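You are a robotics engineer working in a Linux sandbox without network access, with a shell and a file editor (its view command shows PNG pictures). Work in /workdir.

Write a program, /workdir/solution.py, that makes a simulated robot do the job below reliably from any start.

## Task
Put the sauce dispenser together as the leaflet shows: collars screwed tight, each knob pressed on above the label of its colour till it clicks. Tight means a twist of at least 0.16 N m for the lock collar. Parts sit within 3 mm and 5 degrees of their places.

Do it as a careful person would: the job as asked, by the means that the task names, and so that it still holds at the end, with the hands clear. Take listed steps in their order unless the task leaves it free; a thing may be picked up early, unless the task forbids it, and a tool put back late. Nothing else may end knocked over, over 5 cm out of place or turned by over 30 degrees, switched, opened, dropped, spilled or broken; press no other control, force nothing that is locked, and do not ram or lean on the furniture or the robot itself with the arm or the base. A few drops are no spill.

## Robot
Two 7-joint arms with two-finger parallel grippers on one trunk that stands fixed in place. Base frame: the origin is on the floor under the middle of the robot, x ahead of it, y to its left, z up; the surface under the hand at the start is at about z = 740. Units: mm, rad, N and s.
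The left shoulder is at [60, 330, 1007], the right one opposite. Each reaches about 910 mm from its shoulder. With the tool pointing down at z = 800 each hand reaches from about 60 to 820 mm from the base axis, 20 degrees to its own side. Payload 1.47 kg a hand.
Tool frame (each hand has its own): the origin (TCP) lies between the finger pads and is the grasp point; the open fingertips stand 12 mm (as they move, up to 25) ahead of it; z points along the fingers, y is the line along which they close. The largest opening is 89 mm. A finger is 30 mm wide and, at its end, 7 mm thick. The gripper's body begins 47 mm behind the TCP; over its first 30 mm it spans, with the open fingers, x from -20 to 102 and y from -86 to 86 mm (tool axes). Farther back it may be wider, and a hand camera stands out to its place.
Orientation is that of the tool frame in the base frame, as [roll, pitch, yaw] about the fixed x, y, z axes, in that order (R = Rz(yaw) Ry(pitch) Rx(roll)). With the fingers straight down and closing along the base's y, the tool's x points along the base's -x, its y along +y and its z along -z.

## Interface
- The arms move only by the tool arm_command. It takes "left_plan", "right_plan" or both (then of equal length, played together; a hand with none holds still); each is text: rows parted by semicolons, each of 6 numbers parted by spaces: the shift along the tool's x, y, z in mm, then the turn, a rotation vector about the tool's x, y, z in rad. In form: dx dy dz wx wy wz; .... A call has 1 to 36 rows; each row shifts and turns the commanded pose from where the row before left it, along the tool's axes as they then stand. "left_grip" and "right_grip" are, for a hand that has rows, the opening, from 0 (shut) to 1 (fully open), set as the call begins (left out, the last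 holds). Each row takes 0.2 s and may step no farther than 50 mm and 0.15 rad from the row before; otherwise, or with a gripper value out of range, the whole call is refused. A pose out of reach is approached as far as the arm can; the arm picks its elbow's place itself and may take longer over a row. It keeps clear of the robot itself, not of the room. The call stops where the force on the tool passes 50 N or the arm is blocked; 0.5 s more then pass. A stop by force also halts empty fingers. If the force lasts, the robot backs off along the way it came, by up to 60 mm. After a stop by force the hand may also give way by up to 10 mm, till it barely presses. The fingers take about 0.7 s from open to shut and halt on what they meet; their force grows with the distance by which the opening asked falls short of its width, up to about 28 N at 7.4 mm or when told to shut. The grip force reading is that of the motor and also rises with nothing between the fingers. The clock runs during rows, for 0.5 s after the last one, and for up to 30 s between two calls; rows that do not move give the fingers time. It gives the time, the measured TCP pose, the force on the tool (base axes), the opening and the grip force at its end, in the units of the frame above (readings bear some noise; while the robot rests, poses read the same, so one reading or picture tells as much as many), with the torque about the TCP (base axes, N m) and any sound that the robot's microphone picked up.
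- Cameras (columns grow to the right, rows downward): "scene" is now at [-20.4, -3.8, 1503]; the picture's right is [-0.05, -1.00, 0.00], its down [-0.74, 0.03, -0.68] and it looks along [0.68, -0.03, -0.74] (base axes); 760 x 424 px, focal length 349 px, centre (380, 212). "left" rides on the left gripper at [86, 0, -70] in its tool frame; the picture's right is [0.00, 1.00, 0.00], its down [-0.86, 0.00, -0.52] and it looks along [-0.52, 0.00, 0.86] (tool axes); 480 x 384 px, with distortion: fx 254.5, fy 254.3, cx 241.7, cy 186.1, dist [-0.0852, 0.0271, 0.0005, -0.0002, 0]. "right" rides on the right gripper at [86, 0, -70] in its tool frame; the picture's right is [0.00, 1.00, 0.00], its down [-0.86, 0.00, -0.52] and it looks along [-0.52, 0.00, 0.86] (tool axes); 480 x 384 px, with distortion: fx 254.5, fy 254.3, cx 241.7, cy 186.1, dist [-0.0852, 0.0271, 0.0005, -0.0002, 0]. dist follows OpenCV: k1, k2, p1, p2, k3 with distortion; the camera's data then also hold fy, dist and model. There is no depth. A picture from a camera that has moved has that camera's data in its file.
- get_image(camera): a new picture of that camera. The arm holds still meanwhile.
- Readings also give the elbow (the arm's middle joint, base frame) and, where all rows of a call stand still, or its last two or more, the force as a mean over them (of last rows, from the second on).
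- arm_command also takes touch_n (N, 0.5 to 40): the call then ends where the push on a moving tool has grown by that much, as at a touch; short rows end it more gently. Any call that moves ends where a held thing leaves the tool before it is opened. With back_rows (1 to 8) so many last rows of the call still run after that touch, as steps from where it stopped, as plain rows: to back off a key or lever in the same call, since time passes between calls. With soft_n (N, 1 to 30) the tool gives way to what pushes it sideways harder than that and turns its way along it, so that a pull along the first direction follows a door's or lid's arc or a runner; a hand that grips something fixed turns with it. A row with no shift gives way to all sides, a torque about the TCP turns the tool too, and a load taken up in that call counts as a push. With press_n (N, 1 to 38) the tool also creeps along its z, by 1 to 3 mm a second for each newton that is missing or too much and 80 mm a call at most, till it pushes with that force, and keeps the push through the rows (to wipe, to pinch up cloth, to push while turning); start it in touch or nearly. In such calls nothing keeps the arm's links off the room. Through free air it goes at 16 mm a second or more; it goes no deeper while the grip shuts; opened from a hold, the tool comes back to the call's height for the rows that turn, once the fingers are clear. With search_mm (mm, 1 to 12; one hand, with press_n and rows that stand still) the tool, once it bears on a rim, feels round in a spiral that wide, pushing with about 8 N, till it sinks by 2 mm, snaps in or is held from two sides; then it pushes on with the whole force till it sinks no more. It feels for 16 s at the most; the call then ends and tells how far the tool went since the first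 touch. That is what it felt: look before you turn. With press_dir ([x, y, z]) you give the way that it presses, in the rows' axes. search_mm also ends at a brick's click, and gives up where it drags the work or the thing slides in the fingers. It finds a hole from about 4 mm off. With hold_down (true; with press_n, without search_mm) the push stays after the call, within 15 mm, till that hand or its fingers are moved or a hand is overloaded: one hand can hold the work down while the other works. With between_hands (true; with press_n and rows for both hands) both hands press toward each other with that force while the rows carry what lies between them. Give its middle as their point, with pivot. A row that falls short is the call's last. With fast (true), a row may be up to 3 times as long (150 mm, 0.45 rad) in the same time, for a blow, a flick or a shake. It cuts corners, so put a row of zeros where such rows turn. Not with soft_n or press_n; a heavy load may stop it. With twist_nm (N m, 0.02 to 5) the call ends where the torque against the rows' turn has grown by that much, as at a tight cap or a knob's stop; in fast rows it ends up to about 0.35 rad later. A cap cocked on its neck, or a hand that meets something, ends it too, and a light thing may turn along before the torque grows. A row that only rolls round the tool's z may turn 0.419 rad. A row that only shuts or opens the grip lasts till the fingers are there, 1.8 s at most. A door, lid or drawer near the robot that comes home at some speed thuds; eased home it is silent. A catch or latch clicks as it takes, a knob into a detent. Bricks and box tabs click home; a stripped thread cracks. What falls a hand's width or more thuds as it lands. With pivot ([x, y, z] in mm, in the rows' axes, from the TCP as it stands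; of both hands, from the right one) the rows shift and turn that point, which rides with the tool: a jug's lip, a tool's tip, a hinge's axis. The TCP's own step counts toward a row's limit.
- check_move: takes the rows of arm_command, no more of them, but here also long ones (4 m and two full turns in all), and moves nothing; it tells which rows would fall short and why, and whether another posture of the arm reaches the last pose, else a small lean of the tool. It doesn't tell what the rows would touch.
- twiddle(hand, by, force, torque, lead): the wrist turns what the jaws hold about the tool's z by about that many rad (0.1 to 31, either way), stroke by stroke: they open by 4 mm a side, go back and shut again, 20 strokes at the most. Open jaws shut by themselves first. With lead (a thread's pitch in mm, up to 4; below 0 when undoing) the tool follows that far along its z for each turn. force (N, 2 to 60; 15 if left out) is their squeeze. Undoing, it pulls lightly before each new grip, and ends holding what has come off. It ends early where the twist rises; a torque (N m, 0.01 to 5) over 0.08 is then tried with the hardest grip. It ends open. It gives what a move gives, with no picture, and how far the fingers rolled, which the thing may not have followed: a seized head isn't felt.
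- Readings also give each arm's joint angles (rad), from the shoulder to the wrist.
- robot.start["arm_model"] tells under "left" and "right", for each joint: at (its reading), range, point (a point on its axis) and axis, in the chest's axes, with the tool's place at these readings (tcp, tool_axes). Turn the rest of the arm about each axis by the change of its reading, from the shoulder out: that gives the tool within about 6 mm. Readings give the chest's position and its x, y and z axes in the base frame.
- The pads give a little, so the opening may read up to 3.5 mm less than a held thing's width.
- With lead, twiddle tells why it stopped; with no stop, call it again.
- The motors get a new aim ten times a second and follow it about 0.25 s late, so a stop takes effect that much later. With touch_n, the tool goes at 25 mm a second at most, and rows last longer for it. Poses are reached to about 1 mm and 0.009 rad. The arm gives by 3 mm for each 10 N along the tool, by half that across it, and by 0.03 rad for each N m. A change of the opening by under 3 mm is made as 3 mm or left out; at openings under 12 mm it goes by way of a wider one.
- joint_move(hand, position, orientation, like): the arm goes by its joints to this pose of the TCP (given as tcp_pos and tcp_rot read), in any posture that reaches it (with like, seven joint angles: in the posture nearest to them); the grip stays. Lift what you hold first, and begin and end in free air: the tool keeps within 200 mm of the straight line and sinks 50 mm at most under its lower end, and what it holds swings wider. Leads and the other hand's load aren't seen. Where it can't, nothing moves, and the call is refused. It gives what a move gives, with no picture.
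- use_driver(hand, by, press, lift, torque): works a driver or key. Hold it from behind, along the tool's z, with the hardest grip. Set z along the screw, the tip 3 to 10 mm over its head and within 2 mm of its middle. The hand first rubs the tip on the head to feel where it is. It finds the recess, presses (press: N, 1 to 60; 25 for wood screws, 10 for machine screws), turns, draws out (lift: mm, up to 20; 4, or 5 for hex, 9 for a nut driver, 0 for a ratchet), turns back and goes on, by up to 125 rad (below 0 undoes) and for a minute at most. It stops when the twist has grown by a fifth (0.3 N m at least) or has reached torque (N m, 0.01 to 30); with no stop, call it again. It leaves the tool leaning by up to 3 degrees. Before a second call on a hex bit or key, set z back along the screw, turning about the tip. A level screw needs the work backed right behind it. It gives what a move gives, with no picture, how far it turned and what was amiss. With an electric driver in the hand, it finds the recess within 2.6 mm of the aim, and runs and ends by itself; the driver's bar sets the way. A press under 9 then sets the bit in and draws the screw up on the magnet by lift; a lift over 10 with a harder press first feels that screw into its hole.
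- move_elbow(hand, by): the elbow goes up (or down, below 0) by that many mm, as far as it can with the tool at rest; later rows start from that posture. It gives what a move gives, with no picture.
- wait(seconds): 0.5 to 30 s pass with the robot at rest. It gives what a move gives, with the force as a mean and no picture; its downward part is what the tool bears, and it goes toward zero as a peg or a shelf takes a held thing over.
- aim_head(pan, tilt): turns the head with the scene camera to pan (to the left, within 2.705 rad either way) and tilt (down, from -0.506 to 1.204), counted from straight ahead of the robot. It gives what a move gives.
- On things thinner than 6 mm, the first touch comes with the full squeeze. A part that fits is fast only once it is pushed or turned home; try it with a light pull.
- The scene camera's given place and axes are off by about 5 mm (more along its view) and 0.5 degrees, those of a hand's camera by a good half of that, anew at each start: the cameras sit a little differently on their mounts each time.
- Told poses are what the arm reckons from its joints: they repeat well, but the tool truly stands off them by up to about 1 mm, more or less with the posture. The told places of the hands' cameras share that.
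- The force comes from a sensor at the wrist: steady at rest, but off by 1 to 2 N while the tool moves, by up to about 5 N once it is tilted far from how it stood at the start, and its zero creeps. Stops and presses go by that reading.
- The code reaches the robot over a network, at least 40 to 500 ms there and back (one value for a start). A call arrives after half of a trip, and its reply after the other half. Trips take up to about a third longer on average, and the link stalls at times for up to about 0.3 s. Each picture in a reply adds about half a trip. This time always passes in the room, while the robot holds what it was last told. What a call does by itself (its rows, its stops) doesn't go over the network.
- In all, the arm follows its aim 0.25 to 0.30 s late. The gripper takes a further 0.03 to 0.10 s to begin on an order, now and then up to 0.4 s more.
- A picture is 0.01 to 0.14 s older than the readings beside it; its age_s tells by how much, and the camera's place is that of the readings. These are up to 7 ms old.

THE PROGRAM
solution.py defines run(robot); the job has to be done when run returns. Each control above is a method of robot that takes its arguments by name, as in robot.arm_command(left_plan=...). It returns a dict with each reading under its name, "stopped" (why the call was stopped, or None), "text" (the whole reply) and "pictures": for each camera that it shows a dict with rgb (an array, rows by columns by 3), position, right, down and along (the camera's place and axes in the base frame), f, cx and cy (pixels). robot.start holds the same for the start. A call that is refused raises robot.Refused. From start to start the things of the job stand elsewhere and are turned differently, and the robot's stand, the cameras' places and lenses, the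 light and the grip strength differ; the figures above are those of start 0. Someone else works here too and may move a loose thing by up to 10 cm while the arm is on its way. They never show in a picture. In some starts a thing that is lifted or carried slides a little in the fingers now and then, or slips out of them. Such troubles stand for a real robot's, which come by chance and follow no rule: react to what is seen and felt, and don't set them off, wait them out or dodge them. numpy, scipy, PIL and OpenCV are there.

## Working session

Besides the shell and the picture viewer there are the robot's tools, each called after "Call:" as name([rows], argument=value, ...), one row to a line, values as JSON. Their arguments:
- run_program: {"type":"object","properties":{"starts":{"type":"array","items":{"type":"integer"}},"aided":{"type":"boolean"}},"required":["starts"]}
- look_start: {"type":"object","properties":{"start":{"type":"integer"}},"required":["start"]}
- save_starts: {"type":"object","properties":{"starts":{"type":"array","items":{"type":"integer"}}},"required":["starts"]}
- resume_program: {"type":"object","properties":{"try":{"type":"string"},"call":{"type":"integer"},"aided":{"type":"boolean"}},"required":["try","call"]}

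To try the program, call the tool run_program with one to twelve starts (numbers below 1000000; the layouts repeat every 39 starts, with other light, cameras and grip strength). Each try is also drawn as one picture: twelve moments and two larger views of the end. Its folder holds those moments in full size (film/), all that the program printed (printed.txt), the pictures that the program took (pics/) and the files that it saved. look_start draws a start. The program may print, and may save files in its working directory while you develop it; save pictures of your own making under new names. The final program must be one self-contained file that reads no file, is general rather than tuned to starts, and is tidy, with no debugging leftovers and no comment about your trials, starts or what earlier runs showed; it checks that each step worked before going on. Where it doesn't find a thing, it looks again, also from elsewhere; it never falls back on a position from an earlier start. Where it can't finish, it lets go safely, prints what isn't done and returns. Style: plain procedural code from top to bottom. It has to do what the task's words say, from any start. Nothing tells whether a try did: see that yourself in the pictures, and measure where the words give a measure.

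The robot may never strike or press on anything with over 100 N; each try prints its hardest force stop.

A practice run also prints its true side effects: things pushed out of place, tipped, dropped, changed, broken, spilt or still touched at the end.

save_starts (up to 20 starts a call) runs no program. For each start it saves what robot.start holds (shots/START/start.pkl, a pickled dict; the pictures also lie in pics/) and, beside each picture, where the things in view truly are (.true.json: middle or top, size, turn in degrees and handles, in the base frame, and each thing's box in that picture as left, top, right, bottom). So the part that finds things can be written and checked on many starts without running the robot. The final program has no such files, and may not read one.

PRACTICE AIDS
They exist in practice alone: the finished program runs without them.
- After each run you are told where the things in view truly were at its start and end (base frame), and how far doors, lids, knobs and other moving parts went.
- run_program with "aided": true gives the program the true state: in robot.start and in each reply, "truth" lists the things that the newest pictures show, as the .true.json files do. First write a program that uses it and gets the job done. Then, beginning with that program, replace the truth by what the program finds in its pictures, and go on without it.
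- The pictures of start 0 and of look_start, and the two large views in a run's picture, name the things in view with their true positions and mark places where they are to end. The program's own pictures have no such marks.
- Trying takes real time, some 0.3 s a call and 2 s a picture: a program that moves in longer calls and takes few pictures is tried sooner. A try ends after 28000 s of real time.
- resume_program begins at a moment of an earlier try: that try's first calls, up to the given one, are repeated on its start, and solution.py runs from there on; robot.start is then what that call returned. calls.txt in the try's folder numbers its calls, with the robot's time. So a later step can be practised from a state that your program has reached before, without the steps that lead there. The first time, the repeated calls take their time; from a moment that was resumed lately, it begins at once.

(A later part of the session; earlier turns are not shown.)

```bash
cd /workdir; cat src/f_move.py
```

```text
# ---------------------------------------------------------------- moving

POINTING_DOWN = np.diag([1.0, -1.0, -1.0, 1.0])
MOST_TWIST = 2.85
CLUTTER_TOP = TABLE + 150


def ask(name, **arguments):
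    try:
        return getattr(JOB["robot"], name)(**arguments)
    except JOB["robot"].Refused as refusal:
        raise Trouble("the robot refused a call: %s" % refusal) from None


def command(name, **arguments):
    """Make a call that moves the robot, and keep its readings and what was heard."""
    JOB["reading"] = ask(name, **arguments)
    JOB["heard"] += str(JOB["reading"].get("heard") or "")
    return JOB["reading"]


def reading(hand, name):
    return JOB["reading"]["%s_%s" % (hand, name)]


def tool_of(hand):
    pose = frame(reading(hand, "tcp_pos"))
    pose[:3, :3] = Rotation.from_euler("xyz", reading(hand, "tcp_rot")).as_matrix()
    return pose


def tool_pose(position, heading, lean=0.0):
    """Fingers down, the camera on the side of `heading`; a lean swings the fingers toward that side."""
    return frame(position, heading) @ motion([0, 0, 0, 0, -lean, 0]) @ POINTING_DOWN


def camera_pose(position, heading, lean):
    """The tool pose that puts the hand's camera at a position."""
    return tool_pose(position, heading, lean) @ frame((-86, 0, 70))


def shoulder(hand):
    return np.array([60.0, 330.0 * SIDE[hand], 1007.0])


def bearing(hand, point):
    return np.arctan2(point[1] - shoulder(hand)[1], point[0] - shoulder(hand)[0])


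def pose_numbers(hand, pose):
    """Position, heading and slant. The heading lies within half a turn of the way the arm points.

    The slant is a rotation vector in the base frame: when it is blended, a hand that leans outward keeps doing so.
    """
    x, y, z, w = Rotation.from_matrix((pose @ POINTING_DOWN)[:3, :3]).as_quat()
    heading, ahead = 2 * np.arctan2(z, w), bearing(hand, pose[:3, 3])
    slant = Rotation.from_quat([x, y, z, w]) * Rotation.from_euler("z", -heading)
    return np.r_[pose[:3, 3], ahead + wrap(heading - ahead), slant.as_rotvec()[:2]]


def pose_from(numbers):
    return motion(np.r_[numbers[:3], numbers[4:], 0]) @ tool_pose((0, 0, 0), numbers[3])


def twist_of(hand, pose):
    return pose_numbers(hand, pose)[3] - bearing(hand, pose[:3, 3])


def spare_reach(hand, pose):
    """How much farther the arm could stretch at a pose; below 0 it is out of reach."""
    to_wrist = place(pose, (0, 0, -247)) - shoulder(hand)
    along = to_wrist @ pose[:3, 2]
    return 640 - np.hypot(along, np.linalg.norm(to_wrist - along * pose[:3, 2]) - 76)


def row_count(hand, start, goal, pace):
    change = pose_numbers(hand, goal) - pose_numbers(hand, start)
    return int(np.ceil(1.35 * max(np.linalg.norm(change[:3]) / pace, np.abs(change[3:]).sum() / 0.14, 0.5)))


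def rows_between(hand, start, goal, count):
    """Rows that ease from one pose to another."""
    first, last = pose_numbers(hand, start), pose_numbers(hand, goal)
    speeds = np.minimum(np.minimum(np.arange(count) + 0.6, count - 0.4 - np.arange(count)), max(0.2 * count, 0.6))
    poses = [start] + [pose_from(n) for n in first + np.outer(speeds.cumsum() / speeds.sum(), last - first)]
    return [step_between(a, b) for a, b in zip(poses, poses[1:])]


def plan_text(rows):
    return "; ".join(" ".join("%.4f" % value for value in row) for row in rows)


def play(hand, rows, opening=None, **options):
    """Run rows on one arm, in as many calls as they need. Returns why the arm was stopped, or None."""
    if opening is not None:
        options[hand + "_grip"] = float(np.clip(opening / 88.9, 0, 1))
    for first in range(0, len(rows), 36):
        stopped = command("arm_command", **{hand + "_plan": plan_text(rows[first:first + 36])}, **options)["stopped"]
        check_grip(hand)
        if stopped:
            return stopped
    return None


def check_grip(hand):
    if hand in JOB["held"] and abs(reading(hand, "width") - PARTS[JOB["held"][hand]["kind"]]["width"]) > 4:
        raise Trouble("the %s slipped out of the fingers" % part_leaves(hand)[1])


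def held_pose(hand):
    return tool_of(hand) @ JOB["held"][hand]["pose"]


def part_leaves(hand):
    """Note that a hand no longer holds its part, and whether that happened over the part's well."""
    key = JOB["held"][hand]["key"]
    JOB["left_over_well"] = apart(held_pose(hand), well_pose(key[0])) < 20
    del JOB["held"][hand]
    return key


def rows_through(hand, poses, pace=46, most=99):
    rows = []
    for start, goal in zip([tool_of(hand), *poses], poses):
        rows += rows_between(hand, start, goal, min(row_count(hand, start, goal, pace), most))
    return rows


def move(hand, *poses, pace=46, opening=None, **options):
    """Move through some poses in free air. After a push the arm's aim may be a little off: that is made up for."""
    for goals in (poses, poses[-1:]):
        stopped = play(hand, rows_through(hand, goals, pace), opening, **options)
        if not stopped and np.linalg.norm(reading(hand, "wrist_force")) > 15:
            stopped = "it bears on something"
        miss = step_between(tool_of(hand), poses[-1])
        miss = max(np.linalg.norm(miss[:3]), 150 * np.linalg.norm(miss[3:]))
        if stopped or not 4 < miss < 35:
            break
    if stopped or miss > 10:
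        raise Trouble("the arm did not get where it was sent: %s" % (stopped or "out of reach"))


def shift_rows(hand, shift, step):
    """Rows of at most some length that shift the tool by a vector of the base frame."""
    count = int(np.ceil(np.linalg.norm(shift) / step))
    return [np.r_[np.array(shift) @ tool_of(hand)[:3, :3] / count, 0, 0, 0] for _ in range(count)]


def feel_down(hand, quickly, slowly=0.0, force=4):
    """Lower the tool, the last stretch slowly, and stop at a touch. Returns whether something was touched."""
    rows = shift_rows(hand, (0, 0, -max(quickly, 0)), 4.8) + shift_rows(hand, (0, 0, -slowly), 1.2)
    return bool(play(hand, rows, touch_n=force))


def lift(hand, by, pace=20):
    move(hand, raised(tool_of(hand), by), pace=pace)


def align(hand, goal, point):
    """Go to a pose, and correct till a point that rides with the tool is right over its place."""
    move(hand, goal, pace=12)
    for _ in range(3):
        miss = (place(goal, point) - place(tool_of(hand), point)) * (1, 1, 0)
        if np.linalg.norm(miss) < 0.4:
            break
        play(hand, shift_rows(hand, 0.55 * miss - (0, 0, 0.5), 10))


def grip(hand, opening):
    play(hand, [np.zeros(6)] * 2, opening)
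    return reading(hand, "width")


def look(hand):
    picture = ask("get_image", camera=hand)["pictures"][hand]
    return make_view(picture, tool_of(hand), reading(hand, "width"), JOB["mount"][hand])


def obstacles(skip=()):
    """Everything on the table as pairs of solids and pose."""
    found = [(hull_of(key[1]), pose) for key, pose in JOB["things"].items() if key not in skip]
    found += [([(radius, 0, height)], holder_pose(hand, kind)) for hand in SIDE
              for kind, (_, _, radius, height) in HOLDERS.items()]
    leaflet = [(165 + 32 * i, 400, -220, 220, 0, 88 * (i + 1)) for i in range(3)]
    return found + [(leaflet, station())]


def clutter_gaps(points):
    return np.hypot(clutter_gap(points), np.maximum(points[:, 2] - CLUTTER_TOP, 0))


def gap_to(things, points):
    return min((distance_to(solids, place(np.linalg.inv(pose), points)).min() for solids, pose in things), default=1e3)


def clearance(points, things):
    """How near some points come to the things or the clutter."""
    return min(clutter_gaps(points).min(), gap_to(things, points))


def near_to(things, point, reach):
    return [(solids, pose) for solids, pose in things
            if distance_to(solids, place(np.linalg.inv(pose), [(point[0], point[1], pose[2, 3])]))[0] < reach]


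def part_points(kind):
    boxes = [s if len(s) == 6 else (-s[0], s[0], -s[0], s[0], s[1], s[2]) for s in hull_of(kind)]
    return np.vstack([box_points(box, 12) for box in boxes])


def load_points(hand, opening):
    """Points all over the gripper and what it holds, in the tool frame."""
    points = [hand_points(opening)]
    if hand in JOB["held"]:
        points.append(place(JOB["held"][hand]["pose"], part_points(JOB["held"][hand]["kind"])))
    return np.vstack(points)


def within_reach(hand, pose):
    """A pose, leant outward as far as the arm needs to reach it."""
    ahead = bearing(hand, pose[:3, 3])
    for lean in np.arange(0, 0.5, 0.03):
        leant = frame(pose[:3, 3]) @ motion([0, 0, 0, lean * np.sin(ahead), -lean * np.cos(ahead), 0])
        leant = leant @ frame(-pose[:3, 3]) @ pose
        if spare_reach(hand, leant) > 12:
            break
    return leant


def route(hand, goal, opening=None):
    """Poses that lead up, across at the lowest safe height, and down to a goal."""
    start = tool_of(hand)
    widths = {reading(hand, "width"), reading(hand, "width") if opening is None else opening}
    points = np.vstack([load_points(hand, width) for width in widths])
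    things = obstacles() + [([(2000, -50, 0)], frame((0, 0, TABLE)))]
    # A lid may droop in the fingers.
    margin = 55 if JOB["held"].get(hand, {}).get("kind") == "lid" else 16

    def crossing(z):
        return [within_reach(hand, at_height(end, z)) if z > end[2, 3] + 1 else end for end in (start, goal)]

    z = min(start[2, 3], goal[2, 3])
    change = pose_numbers(hand, goal) - pose_numbers(hand, start)
    for share in np.linspace(0, 1, 2 + int(np.linalg.norm(change[:2]) / 20 + np.abs(change[3:]).sum() / 0.25)):
        near = near_to(things, start[:2, 3] + share * change[:2], 260)
        while z < 1120:
            first, last = (pose_numbers(hand, end) for end in crossing(z))
            if clearance(place(at_height(pose_from(first + share * (last - first)), z), points), near) > margin:
                break
            z += 6
    return crossing(z) + [goal]


def in_reach(hand, poses):
    plan = plan_text(rows_through(hand, poses, most=9))
    return "every row is in reach" in ask("check_move", **{hand + "_plan": plan})["text"]


def stops_to(hand, goal, opening=None):
    poses = route(hand, goal, opening)
    return [pose for pose, before in zip(poses, [tool_of(hand)] + poses) if abs(pose - before).max() > 0.02] or [goal]


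def follow(hand, stops, opening, pace):
    """Move through some stops. A way down that ends close beside something is felt out."""
    points = place(stops[-1], hand_points(opening or reading(hand, "width")))
    if clutter_gaps(points).min() > 8 and gap_to(obstacles(), points) > 3:
        move(hand, *stops, pace=pace, opening=opening)
        return
    if stops[:-1]:
        move(hand, *stops[:-1], pace=pace, opening=opening)
    move(hand, stops[-1], pace=12, opening=opening, touch_n=8)


def travel(hand, goal, opening=None, pace=46):
    """Go to a pose over everything that is in the way, with the other arm out of the way.

    The shoulder can wind itself up toward its stop as it goes; then the arm starts afresh from its parking posture.
    """
    make_way(hand)
    if in_reach(hand, stops_to(hand, goal, opening)):
        follow(hand, stops_to(hand, goal, opening), opening, pace)
        turn, lean = reading(hand, "joint angles")[:2]
        if hand in JOB["held"] or lean > 0 or abs(turn) < 2.0:
            return
    park(hand)
    if not in_reach(hand, stops_to(hand, goal, opening)):
        raise Trouble("the way is out of reach")
    follow(hand, stops_to(hand, goal, opening), opening, pace)


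def make_way(hand):
    if tool_of(OTHER[hand])[1, 3] * SIDE[OTHER[hand]] < 440:
        park(OTHER[hand])


def take_posture(hand, pose, joints):
    """Go to a pose by the joints: in a posture like the given one or, failing that, like the present one."""
    for like in (joints, reading(hand, "joint angles")):
        try:
            return command("joint_move", hand=hand, position=pose[:3, 3].tolist(), like=like,
                           orientation=Rotation.from_matrix(pose[:3, :3]).as_euler("xyz").tolist())
        except Trouble:
            continue
    return None


def park(hand):
    """Hold a hand high and to the side. If it is empty, the arm also goes back to its usual posture."""
    pose = tool_pose((570, 470 * SIDE[hand], 1060), 0.0)
    stops = stops_to(hand, pose)
    clear_way = in_reach(hand, stops)
    play(hand, rows_through(hand, stops if clear_way else [within_reach(hand, at_height(tool_of(hand), 1020))]))
    turn, lean, _, _, forearm, wrist, _ = reading(hand, "joint angles")
    usual = clear_way and abs(turn) < 1.5 and lean > 0 and abs(forearm) < 1.5 and wrist > 0
    if not usual and hand not in JOB["held"] and tool_of(hand)[2, 3] > 990:
        take_posture(hand, pose, [0.2, 0.3, -0.5, 1.5, 0.2, 1.4, -0.3])
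```

```bash
cd /workdir; sed -n 1,460p src/g_task.py
```

```text
# ---------------------------------------------------------------- looking round

# Where the left hand's camera goes to see the table: x, y, heading and lean. The right one mirrors it.
SURVEY = ((570, 130, 0, 0.45), (540, 390, 0, 0.45), (740, 390, 0, 0.45),
          (640, 400, 1.4, 0.15), (760, 130, 0, 0.4), (620, 85, -1.4, 0.1))


def survey_pose(hand, stop, nearer=0):
    x, y, heading, lean = stop
    return camera_pose((x - nearer, y * SIDE[hand], 1070), heading * SIDE[hand], lean)


def survey(hands, nearer=0):
    """Views of the whole table, taken by hands that are already high above it."""
    views = {hand: [] for hand in hands}
    for stop in SURVEY:
        ends = {hand: (hand, tool_of(hand), survey_pose(hand, stop, nearer)) for hand in hands}
        count = max(row_count(*ends[hand], 46) for hand in hands)
        command("arm_command", **{hand + "_grip": 1.0 for hand in hands},
                **{hand + "_plan": plan_text(rows_between(*ends[hand], count)) for hand in hands})
        for hand in hands:
            views[hand].append(look(hand))
    return views


def take_stock():
    """Both hands look over the table; the same pictures calibrate their cameras. Returns all their views."""
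    for hand in SIDE:
        if not take_posture(hand, survey_pose(hand, SURVEY[0]), [0.5, -0.2, -0.1, 2.3, -0.4, 0.6, 0.7]):
            move(hand, survey_pose(hand, SURVEY[0]))
    views = {hand: [] for hand in SIDE}
    for nearer in (0, 50, 100):
        qualities = []
        for hand, new in survey(SIDE, nearer).items():
            JOB["mount"][hand], quality = calibrate(views[hand] + new)
            views[hand] = [make_view(v, v["tool"], v["width"], JOB["mount"][hand]) for v in views[hand] + new]
            qualities.append(quality)
        if min(qualities) > 0.5 and find_everything(views):
            return views["left"] + views["right"]
    raise Trouble("the dispenser and its trays are not to be seen")


def look_down_from(hand, point, heights, leans=(0.4, 0.54, 0.2, 0.0)):
    """A view with the camera straight over a point, from the first pose that is clear and in reach, or None."""
    opening = None if hand in JOB["held"] else 89
    things, points = near_to(obstacles(), point, 260), load_points(hand, opening or reading(hand, "width"))
    for z in heights:
        for lean in leans:
            for turn in (0, 0.6, -0.6, 1.2, -1.2):
                pose = camera_pose((point[0], point[1], z), bearing(hand, point) + turn, lean)
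                if spare_reach(hand, pose) > 8 and clearance(place(pose, points), things) > 15:
                    travel(hand, pose, opening=opening)
                    return look(hand)
    return None


def close_view(hand, point):
    """A close view from straight above by a hand, else by the other one; None if neither gets there."""
    for looker in (hand, OTHER[hand]):
        view = look_down_from(looker, point, range(int(point[2]) + 160, 1100, 30))
        if view is not None:
            return view
    return None


def look_at_well(hand, aside):
    """A view of a hand's well from over all that may stand there, some way toward the shoulder; or None."""
    centre = well_pose(hand)[:3, 3]
    point = centre + aside * unit((shoulder(hand) - centre) * (1, 1, 0))
    return look_down_from(hand, point, (1070, 1090), leans=(0.54, 0.4))


def measure_loose(kind, pose, view):
    """The pose of a loose part from a close view of where it is thought to be, or None."""
    if view is None:
        return None
    if kind == "ball":
        area, poses = around(pose[:3, 3], 40), [frame((0, 0, pose[2, 3]))]
        found = peaks(patch_responses(kind, [view], area, poses, pose[2, 3] + 8), area, poses, 4)
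        found = [at for at, merit in found if merit > 0.175 and apart(at, pose) < 8]
        pose, quality = best_of(fit_resting(kind, at, [view], 5) for at in found[:1])
        return pose if quality > 0.17 else None
    starts = [pose] if is_lying(pose) else flange_turns(kind, pose)
    pose, quality = best_of(fit_resting(kind, start, [view], 10) for start in starts)
    needed = {"spring": 0.25, "plunger": 0.25, "barrel": 0.4}.get(kind, 0.5) if is_lying(pose) else 0.31
    return pose if quality > (0.55 if kind == "lid" else needed) else None


def inspect(key, spot, views):
    """How a part rests near a spot, by a close view together with those at hand; None if it is not there."""
    kind, view = key[1], close_view(key[0], spot)
    found = [] if view is None else candidates(key, views + [view], around(spot, 110), fallen=True)
    found = [match for match in found if level_distance(middle_of(kind, match[0]), spot) < 25]
    pose = measure_loose(kind, best_of(found)[0], view) if found else None
    return None if pose is None else right_way_up(kind, pose, view, views + [view])


def search_for(key):
    """Look over the table for a part, with the other hand too if need be. Returns whether it was found."""
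    hand = key[0]
    views = [view for view in (look_at_well(hand, 0), look_at_well(hand, 75)) if view is not None]
    for looker, nearer in ((hand, 0), (OTHER[hand], 0), (hand, 80)):
        travel(looker, survey_pose(looker, SURVEY[0], nearer), opening=89)
        views += survey([looker], nearer)[looker]
        for guess, _ in sorted(candidates(key, views, AREA, fallen=True), key=lambda match: -promise(key, match))[:3]:
            pose = inspect(key, middle_of(key[1], guess), views)
            JOB["sought"][key].append(middle_of(key[1], guess))
            if pose is not None:
                JOB["things"][key] = pose
                return True
    return False


def find_labels(views):
    """Read which well is whose, with a look at each long side if the views at hand do not show it."""
    body = JOB["things"]["", "body"]
    pose, wells, plain = read_labels(views, body)
    for side in sorted((-1, 1), key=lambda side: place(body, (0, side, 0))[0]):
        for out in (200, 170, 140):
            if plain < 0.25:
                point = place(body, (0, side * out, 0))
                view = look_down_from("left" if point[1] > 0 else "right", point, [1040], leans=[0.54])
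                views = views + [view] * (view is not None)
                pose, wells, plain = read_labels(views, body)
    if plain < 0.12:
        raise Trouble("the labels could not be read")
    JOB["things"]["", "body"] = pose
    JOB["well"] = {hand: wells[JOB["colour"][hand]] for hand in SIDE}


# ---------------------------------------------------------------- the dispenser's body

def well_pose(hand, body=None):
    return (JOB["things"]["", "body"] if body is None else body) @ frame((JOB["well"][hand], 0, 0))


def body_model():
    """The dispenser's outline from above, with the lids that are on it."""
    edges = MODELS["body"]["edges"]
    for hand, x in JOB["well"].items():
        if (hand, "lid") in JOB["done"]:
            lid = MODELS["lid"]["edges"] + (x, 0, PARTS["lid"]["seat"], 0, 0, 0, 0)
            edges = np.vstack([edges[edges[:, 0] * x < 0], lid])
    return model([edges], MODELS["body"]["solids"])


def measure_body(hand):
    """Look at the dispenser from over a hand's well; if it has been moved, so has all that is on it."""
    things, shape = JOB["things"], body_model()
    for heights in ([1030, 1060, 1090], [1090, 1060], [1060]):
        body, view = things["", "body"], look_down_from(hand, well_pose(hand)[:3, 3], heights)
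        if view is None:
            break
        pose, quality = fit(shape, body, [view], [4, 4, 0.4, 0, 0, 0.03], span=12)
        if quality < 0.4:
            pose, quality = find_flat(shape, [view], BODY_AREA, TABLE, 88)
            if quality < 0.3:
                continue
            pose = pose @ frame((0, 0, 0), np.pi * (pose[:3, 0] @ body[:3, 0] < 0))
        moved = apart(pose, body)
        things["", "body"] = pose
        for key in things.keys() & JOB["done"] if moved > 4 else ():
            things[key] = at_height(pose, body[2, 3]) @ np.linalg.inv(body) @ things[key]
        if moved < 30:
            JOB["overhead"][hand] = view
            return
    raise Trouble("the dispenser is not to be seen")


def out_of_reach(body):
    """By how much the wells and spouts lie too far from the arms that serve them."""
    return max(level_distance(place(well_pose(hand, body), spot), shoulder(hand)) - limit
               for hand in SIDE for spot, limit in (((0, 0, 0), 662), ((0, -58, 0), 690)))


def plan_slide():
    """The shortest clear slide of the dispenser that brings both wells within reach."""
    body = JOB["things"]["", "body"]
    edge = place(body, rectangle(-121, 121, -71, 71, 5, 0, 0, 6)[:, :3])
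    things = near_to(obstacles(skip=[("", "body")]), body[:3, 3], 400)
    parts = [(hull_of(key[1]), pose) for key, pose in JOB["things"].items() if key[1] in STEPS]
    needed = min(clearance(edge, things) - 1.5, 8)
    shifts = [np.array([x, y, 0]) for x in range(0, -241, -6) for y in range(-120, 121, 6)]
    best, best_cost = None, np.inf
    for shift in sorted((s for s in shifts if out_of_reach(frame(s) @ body) < -3), key=np.linalg.norm):
        if np.linalg.norm(shift) > best_cost:
            break
        cost = np.linalg.norm(shift) + 2 * max(30 - clearance(edge + shift, parts), 0)
        swept = np.vstack([edge + shift * share for share in np.linspace(0, 1, 16)])
        if cost < best_cost and clearance(swept, things) > needed:
            best, best_cost = shift, cost
    if best is None:
        raise Trouble("there is no room to bring the dispenser within reach")
    return best


def slide_body(hand):
    """Take the dispenser by the wall between its wells and draw it nearer."""
    body, shift = JOB["things"]["", "body"], plan_slide()
    holds = [body @ tool_pose((0, y, 84), heading, lean) for lean in (0, 0.2, 0.4, 0.55)
             for y in (0, -25, 25, -45, 45) for heading in (np.pi / 2, -np.pi / 2)]
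    holds = [hold for hold in holds if spare_reach(hand, raised(hold, 45)) > 8 and abs(twist_of(hand, hold)) < 2.2]
    if not holds:
        raise Trouble("the dispenser is out of reach")
    travel(hand, raised(holds[0], 45), opening=34)
    if not feel_down(hand, 45, force=6) and 3 < grip(hand, 0) < 16:
        goal = tool_of(hand)[:3, 3] + shift
        play(hand, shift_rows(hand, shift, 8))
        # The arm gives under the drag: pull on by as much, then take the strain off again.
        lag = np.clip(goal - tool_of(hand)[:3, 3], -15, 15) * (1, 1, 0)
        play(hand, shift_rows(hand, lag, 4) + [np.zeros(6)] + shift_rows(hand, -lag, 4))
        JOB["things"]["", "body"] = frame((shift + tool_of(hand)[:3, 3] - goal) * (1, 1, 0)) @ body
    grip(hand, 34)
    lift(hand, 45)


def bring_body_within_reach():
    if out_of_reach(JOB["things"]["", "body"]) < 6:
        return
    hand = min(SIDE, key=lambda side: np.linalg.norm(JOB["things"]["", "body"][:3, 3] - shoulder(side)))
    for _ in range(5):
        measure_body(hand)
        if out_of_reach(JOB["things"]["", "body"]) < 6:
            return
        slide_body(hand)
    raise Trouble("the dispenser could not be brought within reach")


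# ---------------------------------------------------------------- picking up

def hover_height(kind):
    """How far over its grip the hand stops for a last look at a part."""
    return max(PARTS[kind]["height"] - PARTS[kind]["tips"][0] + 20, 40)


def tightness(gap):
    """The cost of passing something at a distance. The models are a little large, so a graze is not ruled out."""
    return 0.5 * max(10 - gap, 0) ** 2 + 25 * max(2 - gap, 0) + 100 * (gap < 0) if gap > -3 else np.inf


def has_fallen(kind, pose):
    """Whether a part is tipped too far for its usual grip."""
    return kind in FALLEN_GRIPS and tilt_of(pose) > 1


def holds_on(kind, pose):
    """Ways for the tool to meet a part, with their costs: the part's axis is z, and the camera is on its +x side."""
    part, tilt, holds = PARTS[kind], tilt_of(pose), []
    if not has_fallen(kind, pose):
        leans, heights, depths = (0, 0.2, -0.2, 0.38, -0.38, 0.55), np.add(part["tips"], 8), [8]
        aside = 6 if kind in ("collar", "knob") else 5
        offsets = {"lid": [0], "ball": (0, 5, -5, 9, -9)}.get(kind, (0, aside, -aside))
    else:
        # The hand comes in aslant, so that it can turn the part by a quarter and still stay off the table.
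        # Where there is no room for that, it comes from above and first takes the part out into the open.
        leans = [way * (tilt - slant) for way in (1, -1) for slant in (0.38, 0.5, 0.65, 0.8, 0.95, 1.1, 0, -0.3)]
        heights, depths, offsets = FALLEN_GRIPS[kind], (9, 5, 3), (0, 6, -6, 11, -11)
    for lean in leans:
        for rank, height in enumerate(heights):
            for depth in depths:
                holds += [(3 * rank + abs(offset) + depths[0] - depth,
                           tool_pose((0, 0, height), 0, lean) @ frame((-offset, 0, depth - fingertip(part["width"]))))
                          for offset in offsets]
    return holds


def grasp_options(hand, kind, pose):
    """Ways to grip a part, cheapest first, as cost, tool pose and by how much the jaws open wider than the part."""
    spot, spins = (0, 0, 0), bearing(hand, pose[:3, 3]) - yaw_of(pose) + np.arange(-17, 18) * 0.18
    if kind == "lid":
        spot, spins = (0, -58.5, 0), (np.pi / 2, -np.pi / 2)
    elif is_lying(pose):
        spins = np.add.outer((0, np.pi), (0, 0.2, -0.2, 0.4, -0.4, 0.65, -0.65)).ravel()
    options = []
    for cost, hold in holds_on(kind, pose):
        if has_fallen(kind, pose):
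            leans = [lean for lie, lean in ways_to_rest(kind, np.linalg.inv(hold)) if lie[0] < tilt_of(pose) - 1]
            cost += 80 * max(abs(leans[0]) - 1.0, 0) if leans else 100
        for spin in spins:
            tool = pose @ frame(spot, spin) @ hold
            slant = np.pi - tilt_of(tool)
            if slant < 1.2 and spare_reach(hand, raised(tool, hover_height(kind))) > 6:
                twist = abs(twist_of(hand, tool))
                total = cost + 40 * slant + 40 * abs(tool[2, 1]) + 1.5 * twist + 10 * max(twist - 2.2, 0)
                options += [(total, tool, 17), (total + 5, tool, 9)] * int(twist < MOST_TWIST)
    return sorted(options, key=lambda option: option[0])


def plan_grasp(hand, key):
    """The grip with the most room that a hand can get on a part, as cost, tool pose and opening; or None."""
    kind, pose = key[1], JOB["things"][key]
    middle, above = middle_of(kind, pose), hover_height(kind)
    loose = [other for other in JOB["things"] if other[1] in STEPS[2:] and other not in JOB["done"] + [key]]
    small = near_to([(hull_of(other[1]), JOB["things"][other]) for other in loose], middle, 200)
    things = near_to(obstacles(skip=loose + [key]), middle, 200 if is_standing(pose) else 380)
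    things = [(solids, at) for solids, at in things if kind != "ball" or apart(at, pose) > 4]
    if kind == "barrel" and not is_standing(pose):
        things.append((MODELS[kind]["solids"][1:], pose))
    own, floor = MODELS[kind]["solids"] or HULLS[kind], min(floor_under(middle), TABLE + TRAY_FLOOR)
    grips, ranked = {spare: hand_points(PARTS[kind]["width"] + spare) for spare in (0, 9, 17)}, []
    for cost, tool, spare in grasp_options(hand, kind, pose):
        if len(ranked) >= 8 and cost > ranked[7][0]:
            break
        points = place(tool, np.vstack([grips[0], grips[spare]]))
        if points[:, 2].min() < floor + 0.5 or gap_to([(own, pose)], points) < -1.5:
            continue
        if gap_to([(own, raised(pose, -rise)) for rise in (8, 16)], place(tool, grips[spare])) < 0:
            continue
        if kind == "lid":
            cost += 100 * (abs(twist_of(hand, well_pose(key[0]) @ np.linalg.inv(pose) @ tool)) > MOST_TWIST)
        sight = np.linspace(middle, place(raised(tool, above), NOMINAL_MOUNT[:3, 3]), 12)[2:]
        # Small parts would give way and the clutter is only roughly known, so neither rules a grip out.
        gaps = clutter_gaps(points)
        cost += tightness(min(gap_to(things, points), max(gap_to(small, points), -2)))
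        cost += 10 * (clearance(sight, things + small) < 8)
        cost += tightness(gaps.min() + 0.01) + 0.3 * (gaps == 0).sum()
        # One like a grip that has failed comes last.
        cost += sum(60 * (tool[:3, 1] @ failed[:3, 1]) ** 8 + 20 * (tool[:3, 2] @ failed[:3, 2]) ** 40
                    for failed in JOB["failed_grips"][key])
        if cost < np.inf:
            ranked = sorted(ranked + [(cost, tool, PARTS[kind]["width"] + spare)], key=lambda option: option[0])
    for cost, tool, opening in ranked[:8]:
        make_way(hand)
        if in_reach(hand, route(hand, raised(tool, above), opening) + [tool]):
            return cost, tool, opening
    JOB["failed_grips"][key] += [tool for _, tool, _ in ranked[:1]]
    return None


def give_up_place(key, why):
    del JOB["things"][key]
    raise Trouble(why % key[1])


def measure_from_above(key):
    kind, pose = key[1], JOB["things"][key]
    JOB["things"][key] = pose = measure_loose(kind, pose, close_view(key[0], middle_of(kind, pose)))
    if pose is None:
        give_up_place(key, "the %s is not where it was")


def reach_for(key):
    """Bring an open hand over a part and measure the part anew. Returns the hand, its grip's pose and its opening."""
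    kind, things = key[1], JOB["things"]
    # Seen from the side, a spring's coils leave its middle in doubt.
    overhead = kind == "spring" or not is_standing(things[key])
    if overhead:
        measure_from_above(key)
    hand, grasp = key[0], plan_grasp(key[0], key)
    if grasp is None or grasp[0] > 220:
        other = plan_grasp(OTHER[hand], key)
        if other is not None and (grasp is None or other[0] + 60 < grasp[0]):
            hand, grasp = OTHER[hand], other
    if grasp is None:
        give_up_place(key, "there is no room to grip the %s")
    (_, tool, opening), before, above = grasp, things[key], hover_height(kind)
    try:
        travel(hand, raised(tool, above), opening=opening)
    except Trouble:
        JOB["failed_grips"][key].append(tool)
        raise
    if is_standing(before):
        pose = measure_loose(kind, before, look(hand))
        if pose is None:
            measure_from_above(key)
            travel(hand, raised(tool, above), opening=opening)
        elif not overhead or np.linalg.norm((pose - before)[:3, 3]) > 3.5:
            things[key] = pose
    change = things[key] @ np.linalg.inv(before) if kind == "lid" else frame((things[key] - before)[:3, 3])
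    return hand, change @ tool, opening


def pick_up(key):
    """Lift a part with its own hand or, where that cannot get at it, with the other. Returns the hand."""
    kind = key[1]
    hand, tool, opening = reach_for(key)
    move(hand, raised(tool, hover_height(kind) - 1))
    feel_down(hand, tool_of(hand)[2, 3] - tool[2, 3], force=5)
    reached = tool_of(hand)
    blocked = reached[2, 3] > tool[2, 3] + 3
    if blocked or abs(grip(hand, 0) - PARTS[kind]["width"]) > 3.2:
        grip(hand, opening)
        move(hand, raised(tool, hover_height(kind)))
        JOB["failed_grips"][key].append(tool)
        if blocked and len(JOB["failed_grips"][key]) % 2:
            raise Trouble("the hand met something on its way to the %s" % kind)
        give_up_place(key, "the jaws did not close on the %s")
    pose, JOB["sought"][key] = JOB["things"].pop(key), []
    held = np.linalg.inv(tool) @ pose
    held[:3, 3] = place(np.linalg.inv(reached), pose[:3, 3]) * (1, 0, 1)
    JOB["held"][hand] = {"key": key, "kind": kind, "pose": held}
    lift(hand, 35, pace=15)
    return hand


def let_go(hand, play_room, rise):
    pose = held_pose(hand)
    key = part_leaves(hand)
    JOB["things"][key] = pose
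    grip(hand, PARTS[key[1]]["width"] + play_room)
    if rise:
        lift(hand, rise)


def ways_to_rest(kind, held):
    """The ways in which a held part can be laid on a floor, upright first, each with the tool's lean for it."""
    ways, points = [], hand_points(PARTS[kind]["width"] + 24)
    tipped = np.arctan2(held[0, 2], -held[2, 2])
    for lie in [UPRIGHT] + [lies[kind] for lies in (ON_SIDE, UPSIDE_DOWN) if kind in lies]:
        for lean in sorted({wrap(tipped - lie[0]), wrap(tipped + lie[0])}, key=abs):
            tool = tool_pose((0, 0, 0), 0, lean)
            if abs(lean) < 1.25 and place(tool, points)[:, 2].min() - (tool @ held)[2, 3] + lie[1] > -3:
                ways.append((lie, lean))
    return ways


def free_spots(key, things):
    """Places on the table or a tray in easy reach of the hand that needs the part, each with the room round it."""
    spots = []
    for spot in box_points((400, 720, -450, 450, 0, 0), 20):
        spot[2] = floor_under(spot)
        reach = spare_reach(key[0], tool_pose(spot + (0, 0, 150), 0))
        if spot[2] < TABLE + 10 and 30 < reach < 350:
            spots.append((spot, clearance(spot[None] + (0, 0, 5), things)))
    return [(spot, room) for spot, room in spots if room > (64 if key[1] == "lid" else 42)]


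def plan_set_down(hand):
    """A tool pose that rests the held part on a free spot, as near upright as the grip allows, and how it rests."""
    key, kind, held = (JOB["held"][hand][name] for name in ("key", "kind", "pose"))
    things, gripper, part = obstacles(), hand_points(PARTS[kind]["width"] + 24), place(held, part_points(kind))
    spots, now = free_spots(key, things), tool_of(hand)
    for lie, lean in ways_to_rest(kind, held):
        options, checks = [], 0
        for spot, room in spots:
            for twist in np.arange(-6, 7) * 0.4:
                tool = tool_pose((0, 0, 0), bearing(hand, spot) + twist, lean)
                tool[:3, 3] = spot + (0, 0, lie[1]) - (tool @ held)[:3, 3]
                if 15 < spare_reach(hand, raised(tool, 40)) < 380:
                    # A part that cannot be stood up yet goes to a new and roomy place, pointing to the table's front.
                    cost = apart(tool, now) if lie == UPRIGHT else abs(apart(tool, now) - 100) + 4 * max(110 - room, 0)
                    options.append((cost + 60 * abs(twist) + 250 * (tool @ held)[0, 2], tool))
        for _, tool in sorted(options, key=lambda option: option[0]):
            if checks == 25:
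                break
            if clearance(place(tool, part), things) > 5 and clearance(place(tool, gripper), things) > 18:
                checks += 1
                if in_reach(hand, route(hand, raised(tool, 35)) + [tool]):
                    return tool, lie
    raise Trouble("there is no room to set the %s down" % kind)


def set_down(hand):
    """Rest what a hand holds on a free spot, and leave the hand high over it."""
    key, kind = JOB["held"][hand]["key"], JOB["held"][hand]["kind"]
    tool, lie = plan_set_down(hand)
    travel(hand, raised(tool, 35), pace=36)
    feel_down(hand, 20, 27)
```

```bash
cd /workdir; sed -n 460,900p src/g_task.py
```

```text
    feel_down(hand, 20, 27)
    let_go(hand, 24, PARTS[kind]["height"] + 25)
    pose = JOB["things"][key]
    middle = middle_of(kind, pose)
    yaw = np.arctan2(pose[1, 2], pose[0, 2]) if is_lying(pose) else yaw_of(pose)
    JOB["things"][key] = frame(middle * (1, 1, 0)) @ resting(kind, lie, floor_under(middle), yaw)


def fetch(hand, kind):
    """Take a part in hand with a grip that can put it in. Any other grip first sets it down anew."""
    for _ in range(5):
        pose, holder = JOB["things"][hand, kind], pick_up((hand, kind))
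        if holder == hand and (is_standing(pose) if kind == "spring" else not has_fallen(kind, pose)):
            return
        set_down(holder)
        park(holder)
    raise Trouble("the %s could not be stood up" % kind)


# ---------------------------------------------------------------- putting in

# By how much an opening may lie off the place where it is seen.
OFFSETS = np.stack(np.meshgrid(*[np.arange(-4, 4.1, 0.25)] * 2), -1).reshape(-1, 2)
# How far each thing may be off its known pose when it is measured again.
SPREADS = {"body": [1, 1, 0.4, 0, 0, 0.006], "lid": [1, 1, 0.4, 0.003, 0.003, 0.01],
           "barrel": [1, 1, 0.4, 0.003, 0.003, 0.03], "plunger": [0.5, 0.5, 0.4, 0.01, 0.01, 0],
           "collar": [1, 1, 0.4, 0.003, 0.003, 0], "knob": [1, 1, 0.4, 0.003, 0.003, 0]}


def measure_held(hand, view, slide):
    """Update how the part lies in the fingers, where it can swing and may have slid down by up to `slide`.

    Returns the quality of the match.
    """
    kind, held = JOB["held"][hand]["kind"], JOB["held"][hand]["pose"]
    if kind in ("ball", "spring"):
        return 0.0
    short = kind in ("collar", "knob")
    spread = [1.2, 0.2, 2.0 if slide else 0.3, 0.004, 0.02 if short else 0.05,
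              {"lid": 0.01, "barrel": 0.04}.get(kind, 0)]
    pivot, found = view["tool"] @ frame((0, 0, 15)), []
    for swing in [0] if short else 0.12 * np.array([0, -1, 1, -2, 2, -3, 3, -4, 4]):
        for drop in range(0, slide + 1, 5):
            swung = raised(pivot @ motion([0, 0, 0, 0, swing, 0]) @ frame((0, 0, -15)) @ held, -drop)
            for turned, start in enumerate(flange_turns(kind, swung)):
                pose, quality = fit(MODELS[kind], start, [view], spread, span=14, pivot=pivot)
                found.append((pose, quality - 0.008 * drop - 0.12 * abs(swing) - 0.04 * bool(turned)))
        if best_of(found)[1] > 0.48:
            break
    pose, quality = best_of(found)
    if quality > 0.25:
        JOB["held"][hand]["pose"] = np.linalg.inv(view["tool"]) @ pose
    return quality


def check_hold(hand, view):
    """Measure the held part. A collar or knob may turn out to have been taken up askew or the wrong way up."""
    held, quality = JOB["held"][hand], measure_held(hand, view, 10)
    if shows_underside(held["kind"], held_pose(hand), view):
        held["pose"] = turned_over(held["kind"], held["pose"])
        raise Trouble("the %s is upside down" % held["kind"])
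    if held["kind"] in UPSIDE_DOWN and quality < 0.35:
        raise Trouble("the %s lies askew in the fingers" % held["kind"])


def measure_seated(hand, kind, start, views, spread):
    """Match a thing at a hand's well to some views: its pose and the quality of the match.

    A view past a held part is backed by the last one from above, if the thing has not moved since.
    """
    shape = MODELS["stem" if kind == "plunger" else kind]
    others = [(MODELS[k]["solids"], JOB["things"][h, k]) for h, k in JOB["done"]
              if k in ("lid", "collar") and (h, k) != (hand, kind)]
    if hand in JOB["held"]:
        views = [dict(view, load=(hull_of(JOB["held"][hand]["kind"]), held_pose(hand))) for view in views]
    pose, quality = fit(shape, start, views, spread, span=max(8, 3 * spread[0]), others=others)
    if hand in JOB["held"] and apart(pose, start) < 1.5:
        pose, quality = fit(shape, start, views + [JOB["overhead"][hand]], spread, span=4, others=others)
    return pose, quality


def measure_target(hand, kind, view):
    """Update the pose of the thing that a part goes into. Returns whether it was seen."""
    key = "" if kind == "body" else hand, kind
    pose, quality = measure_seated(hand, kind, JOB["things"][key], [view], SPREADS[kind])
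    if quality > 0.3:
        JOB["things"][key] = pose
    return quality > 0.3


def gate_pose(hand, gate):
    """Where a part's foot is as it comes to a gate."""
    kind, height = gate[:2]
    target = well_pose(hand) if kind == "body" else JOB["things"][hand, kind]
    seat = 0 if kind == "body" else PARTS[kind]["seat"]
    return frame((*place(target, (0, 0, height))[:2], TABLE + seat + height), yaw_of(target))


def plan_insertion(hand, kind):
    """How far to turn a part about the upright so that the hand has the most room while putting it in."""
    held, entry = JOB["held"][hand]["pose"], gate_pose(hand, GATES[kind][0])
    things = near_to(obstacles(skip=[(hand, "plunger"), (hand, "barrel"), (hand, "collar")]), entry[:3, 3], 200)
    points = hand_points(PARTS[kind]["width"] + 12)
    count = {"lid": 1, "barrel": 4}.get(kind, 24)
    ranked = []
    for turn in np.arange(count) * 2 * np.pi / count:
        tool = entry @ frame((0, 0, 0), turn) @ np.linalg.inv(held)
        gap = clearance(place(raised(tool, TABLE + PARTS[kind]["rest"] - entry[2, 3]), points), things)
        twist, short = abs(twist_of(hand, tool)), max(8 - spare_reach(hand, raised(tool, 40)), 0)
        ranked.append((min(tightness(gap), 100) + 3 * twist + 500 * (twist > MOST_TWIST) + 20 * short, turn))
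    return min(ranked)[1]


def tool_over(hand, gate, turn, height, aim=(0, 0)):
    """The tool pose that holds the part upright at some height over a gate."""
    foot = frame((*aim, height)) @ gate_pose(hand, gate) @ frame((0, 0, 0), turn)
    return foot @ np.linalg.inv(JOB["held"][hand]["pose"])


def chance(misses, play_room, doubt):
    """How likely a part goes in when it is set down off the middle."""
    return 1 / (1 + np.exp((np.linalg.norm(misses, axis=-1) - play_room) / doubt))


def pass_gate(hand, gate, turn):
    """Lower the part through a gate. Each time it lands on the rim, that rules out some places for the opening."""
    target, _, play_room, sway = gate
    along, across = (OFFSETS @ unit(tool_of(hand)[:2, axis]) for axis in (0, 1))
    belief = (1 + (along / 1.8) ** 2 + (across / (1.8 if target == "body" else 1.1)) ** 2) ** -3
    height = 13 if JOB["held"][hand]["kind"] == "spring" else 5
    for attempt in range(14):
        aim = OFFSETS[np.argmax(chance(OFFSETS[:, None] - OFFSETS, play_room, 0.25) @ belief)]
        nudge = sway * (0, 0, 1, -1, 0, 2, -2)[attempt % 7]
        align(hand, tool_over(hand, gate, turn + nudge, height, aim), JOB["held"][hand]["pose"][:3, 3])
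        rim = gate_pose(hand, gate)[:3, 3]
        touched = feel_down(hand, 0, held_pose(hand)[2, 3] - rim[2] + 6.5)
        offset = held_pose(hand)[:3, 3] - rim
        if not touched or offset[2] < -3.5:
            return
        if gate is GATES["collar"][-1]:
            # A collar that has met its thread would lift the barrel, so it feels its way without being lifted.
            play(hand, [np.zeros(6)] * 2, press_n=8, search_mm=3)
            return
        belief *= 1 - 0.85 * chance(OFFSETS - offset[:2], play_room, 0.15)
        slid = raised(held_pose(hand), -max(offset[2], 0))
        JOB["held"][hand]["pose"] = np.linalg.inv(tool_of(hand)) @ slid
        lift(hand, 7 - min(offset[2], 0), pace=7)
        view = look(hand)
        measure_held(hand, view, 0)
        measure_target(hand, target, view)
    raise Trouble("the %s does not go in" % JOB["held"][hand]["kind"])


def approach(hand, kind):
    """Carry a part over its well and measure both. Returns how the part is turned there."""
    gate = GATES[kind][0]
    for _ in range(3):
        turn = plan_insertion(hand, kind)
        if kind == "lid":
            travel(hand, tool_over(hand, gate, turn, 60), pace=36)
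            measure_held(hand, look(hand), 10)
        travel(hand, tool_over(hand, gate, turn, 35 if gate[0] == "plunger" else 24), pace=36)
        view = look(hand)
        check_hold(hand, view)
        if measure_target(hand, gate[0], view):
            return turn
        measure_body(hand)
        if not JOB["done"] and out_of_reach(JOB["things"]["", "body"]) > 6:
            raise Trouble("the dispenser has been moved out of reach")
    raise Trouble("the place for the %s is not to be seen" % kind)


def insert(hand, kind):
    """Lower a part into its well till it rests there, or can drop the rest of the way. The fingers keep hold."""
    turn, gates, rest = approach(hand, kind), GATES[kind], TABLE + PARTS[kind]["rest"]
    if kind == "ball":
        move(hand, tool_over(hand, gates[0], turn, 10), pace=12)
    else:
        pass_gate(hand, gates[0], turn)
    for gate in gates[1:]:
        feel_down(hand, held_pose(hand)[2, 3] - gate_pose(hand, gate)[2, 3] - 9, force=6)
        view = look(hand)
        measure_held(hand, view, 0)
        measure_target(hand, gate[0], view)
        pass_gate(hand, gate, turn)
    way = held_pose(hand)[2, 3] - rest
    if kind in ("ball", "spring"):
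        feel_down(hand, way)
    elif way > 1.5 and not feel_down(hand, way - 4, min(way, 4) + 5):
        raise Trouble("the %s finds nothing to rest on" % kind)


def come_down_to(hand, goal, opening):
    """Go to a pose at a well: straight if the hand is already over it, else by way of a pose that is."""
    if apart(tool_of(hand), goal) > 25:
        travel(hand, raised(goal, 80), opening=opening)
    grip(hand, opening)
    move(hand, goal, pace=20)


def screw_collar(hand):
    """Turn the collar down the barrel's thread, stroke by stroke, till it is tight."""
    axis, width = gate_pose(hand, GATES["collar"][-1])[:3, 3], PARTS["collar"]["width"]
    axis[:2] += np.clip(well_pose(hand)[:2, 3] - axis[:2], -1.2, 1.2)
    for _ in range(8):
        z = axis[2] - 3.5 - min(JOB["turned"], THREAD_TURN) * THREAD_LEAD + fingertip(width)
        start = tool_pose((axis[0], axis[1], z), bearing(hand, axis) + 2.3)
        if np.linalg.norm((tool_of(hand) - start)[:3, 3]) < 5 and JOB["turned"]:
            back = pose_numbers(hand, start)[3] - pose_numbers(hand, tool_of(hand))[3]
            play(hand, [(0, 0, 0, 0, 0, -back / 14)] * 14)
        come_down_to(hand, start, width + 9)
        if abs(grip(hand, 0) - width) > 4:
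            grip(hand, width + 9)
            raise Trouble("the jaws did not close on the collar")
        tight = screw_stroke(hand)
        grip(hand, width + 9)
        if tight:
            # The barrel has turned along until its flange met the rails: set it midway between them again.
            grip(hand, 0)
            play(hand, [(0, 0, 0, 0, 0, -0.0125)] * 4)
            grip(hand, width + 9)
            return
    raise Trouble("the collar does not come tight")


def screw_stroke(hand):
    """Turn the gripped collar as far as the wrist goes, slowly near the thread's end. Returns whether it is tight."""
    steps, before = [], pose_numbers(hand, tool_of(hand))[3]
    while sum(steps) < 4.5:
        steps.append(0.25 if JOB["turned"] + sum(steps) < THREAD_TURN - 2 else 0.125)
    stopped = play(hand, [(0, 0, step * THREAD_LEAD, 0, 0, step) for step in steps], twist_nm=0.1)
    tight = bool(stopped) and tighten(hand)
    stroke = before - pose_numbers(hand, tool_of(hand))[3]
    if tight and JOB["turned"] + stroke < 0.65 * THREAD_TURN:
        # Tight so soon, the collar is cocked: back it off.
        play(hand, [(0, 0, -stroke * THREAD_LEAD / 20, 0, 0, -stroke / 20)] * 20)
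        return False
    JOB["turned"] += stroke
    return tight


def tighten(hand):
    """Turn on in small steps. Returns whether the twist has come well over what counts as tight."""
    twists = []
    while len(twists) < 12 and max(twists, default=0) < 0.24:
        play(hand, [(0, 0, 0, 0, 0, 0.05), np.zeros(6)])
        twists.append(reading(hand, "torque")[2])
    return max(twists) > 0.2


def press_knob(hand):
    """Press on the knob's top with the shut fingertips till it clicks."""
    top = place(JOB["things"][hand, "plunger"], (0, 0, 95)) + (0, 0, 15)
    come_down_to(hand, tool_pose(top + (0, 0, fingertip(0) + 7), pose_numbers(hand, tool_of(hand))[3]), 0)
    if feel_down(hand, 0, 14, force=3):
        for force in (26, 36):
            if "snap" not in JOB["heard"]:
                play(hand, [np.zeros(6)] * 8, press_n=force)
    lift(hand, 30)
    if "snap" not in JOB["heard"]:
        raise Trouble("the knob did not click")


# ---------------------------------------------------------------- checking, and the job as a whole

def look_into_well(hand, kind):
    """A view from straight over the well, as near as the parts in it allow."""
    centre = well_pose(hand) if kind == "lid" else JOB["things"][hand, "barrel"]
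    view = look_down_from(hand, centre[:3, 3], range(1000, 1100, 15))
    if view is None:
        raise Trouble("the %s well is out of reach" % hand)
    return view


def bore_contrast(hand, kind, view):
    """How much brighter than the bore's wall the place of the ball or of the spring's top coil looks from above."""
    barrel = measure_seated(hand, "barrel", JOB["things"][hand, "barrel"], [view], SPREADS["barrel"])[0]
    height, radii = (22, (0.5, 2, 3.5)) if kind == "ball" else (68, (10, 11, 12))
    rings = [ring(radius, height, spacing=1e3)[:, :3] for radius in radii] + [ring(13, 90, spacing=1e3)[:, :3]]
    light = sample(view["smooth"], project(view, place(barrel, rings))).mean(-1)
    return light[:3].max(0).mean() / light[3].mean()


def seen_at_well(hand, kind, views):
    """The pose in which some views show a part at its well, or None."""
    seat = JOB["things"][hand, kind]
    if kind in ("ball", "spring"):
        gain = bore_contrast(hand, kind, views[0]) / bore_contrast(hand, kind, JOB["overhead"][hand])
        return seat if mouth_is_open(hand, views) and gain > {"ball": 1.35, "spring": 1.1}[kind] else None
    extra = (3, 3, 2, 0.027, 0.027, 0.02) if kind == "lid" else (0.5, 0.5, 2, 0.015, 0.015, 0)
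    found, spread = [], np.add(SPREADS[kind], extra)
    for rise in (0, 6, 12):
        for start in flange_turns(kind, raised(seat, rise)) if rise else [seat]:
            pose, quality = measure_seated(hand, kind, start, views, spread)
            found.append((pose, quality - 0.004 * rise))
    pose, quality = best_of(found)
    return pose if quality > 0.42 else None


def is_seated(kind, pose, seat):
    slack, lean = (3.5, 0.05) if kind in ("lid", "barrel") else (7, 0.12)
    deep = PARTS[kind]["seat"] - slack < pose[2, 3] - TABLE < PARTS[kind]["rest"] + slack
    return deep and tilt_of(pose) < lean and apart(pose, seat) < 5


def check_seat(hand, kind):
    """Whether a part shows in its well, as deep as it goes by itself.

    From above an empty hole may pass for it, so what stands out of the well is first looked at from the side.
    A part that is not in place counts as loose again: where it shows, or else at a place that has yet to be found.
    """
    things, key = JOB["things"], (hand, kind)
    pose = things.get(key, gate_pose(hand, GATES[kind][0]))
    things[key] = pose = seat = frame((*pose[:2, 3], TABLE + PARTS[kind]["seat"]), yaw_of(pose))
    views = [] if kind in ("ball", "spring") else [view for view in [look_at_well(hand, 75)] if view is not None]
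    if views:
        pose = seen_at_well(hand, kind, views)
    if pose is not None:
        views.append(look_into_well(hand, kind))
        pose = seen_at_well(hand, kind, views)
    if pose is None:
        del things[key]
    elif shows_underside(kind, pose, views[-1]):
        things[key] = turned_over(kind, pose)
    elif is_seated(kind, pose, seat):
        note_targets(hand, kind, views[-1])
        return True
    else:
        things[key] = pose
    return False


def note_targets(hand, kind, view):
    """Measure, in a view from above, what the next part will go into."""
    JOB["overhead"][hand] = view
    for following in STEPS[STEPS.index(kind) + 1:][:1]:
        for target in {gate[0] for gate in GATES[following]}:
            measure_target(hand, target, view)


def put_in(hand, kind):
    """Fetch a part, put it into its well and let go. The fingers stay round a collar."""
    if kind == "lid":
        measure_body(hand)
        if not JOB["done"]:
            bring_body_within_reach()
    JOB.update(heard="", turned=0.0)
    fetch(hand, kind)
    insert(hand, kind)
    let_go(hand, 10, 0 if kind == "collar" else hover_height(kind))


def make_fast(hand, kind):
    """Finish a step once the part is in its well, and check it: by the thread's turns, by the click or by a look."""
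    if kind == "collar":
        screw_collar(hand)
        lift(hand, 80, pace=30)
        JOB["things"][hand, kind] = at_height(JOB["things"][hand, kind], TABLE + PARTS[kind]["seat"])
        note_targets(hand, kind, look_into_well(hand, kind))
    elif kind == "knob":
        press_knob(hand)
    elif not check_seat(hand, kind):
        raise Trouble("the %s is not seen in its place" % kind)


def install(hand, kind):
    """Do one step of the leaflet at one well, with a few tries. Returns whether it is done."""
    key = hand, kind
    JOB["left_over_well"] = False
    for attempt in range(7):
        try:
            for holder in list(JOB["held"]):
                set_down(holder)
            if attempt:
                park(hand)
            if not (JOB["left_over_well"] and check_seat(hand, kind)):
                if key not in JOB["things"] and not search_for(key):
                    break
                put_in(hand, kind)
            elif kind not in ("collar", "knob"):
                return True
            make_fast(hand, kind)
            return True
        except Trouble as trouble:
            print("%s pump: %s" % (JOB["colour"][hand], trouble))
    hidden = kind in ("ball", "spring") and JOB["left_over_well"] and not JOB["held"] and key not in JOB["things"]
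    if hidden and mouth_is_open(hand, [look_into_well(hand, kind)]):
        print("The %s left the fingers over its barrel and shows nowhere else: it is taken to be inside." % kind)
        return True
    return False


def assemble():
    find_labels(take_stock())
    bring_body_within_reach()
    hands = list(SIDE)
    for kind in STEPS:
        for hand in hands:
            if not install(hand, kind):
                raise Trouble("the %s of the %s pump could not be fitted" % (kind, JOB["colour"][hand]))
            JOB["done"].append((hand, kind))
        hands.reverse()


def withdraw():
    """Set down what is still held, at the worst right under the hand, and take both hands clear of the work."""
    for hand in sorted(SIDE, key=lambda side: side not in JOB["held"]):
        for attempt in range(3):
            try:
                if hand in JOB["held"] and attempt < 2:
                    set_down(hand)
                elif hand in JOB["held"]:
                    feel_down(hand, tool_of(hand)[2, 3] - TABLE)
                    let_go(hand, 24, 100)
                park(hand)
                break
            except Trouble as trouble:
                print("%s hand: %s" % (hand, trouble))


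def run(robot):
    steps = [(hand, kind) for kind in STEPS for hand in SIDE]
    JOB.clear()
    JOB.update(robot=robot, reading=robot.start, heard="", mount=dict.fromkeys(SIDE, NOMINAL_MOUNT),
               things={}, held={}, done=[], overhead={},
               sought={key: [] for key in steps}, failed_grips={key: [] for key in steps})
    try:
        assemble()
    except Trouble as trouble:
        print("Stopped:", trouble)
    if "colour" in JOB:
        withdraw()
    left = ["%s (%s hand)" % (kind, hand) for hand, kind in steps if (hand, kind) not in JOB["done"]]
    print("Not done: " + ", ".join(left) if left else "The dispenser is assembled.")
```

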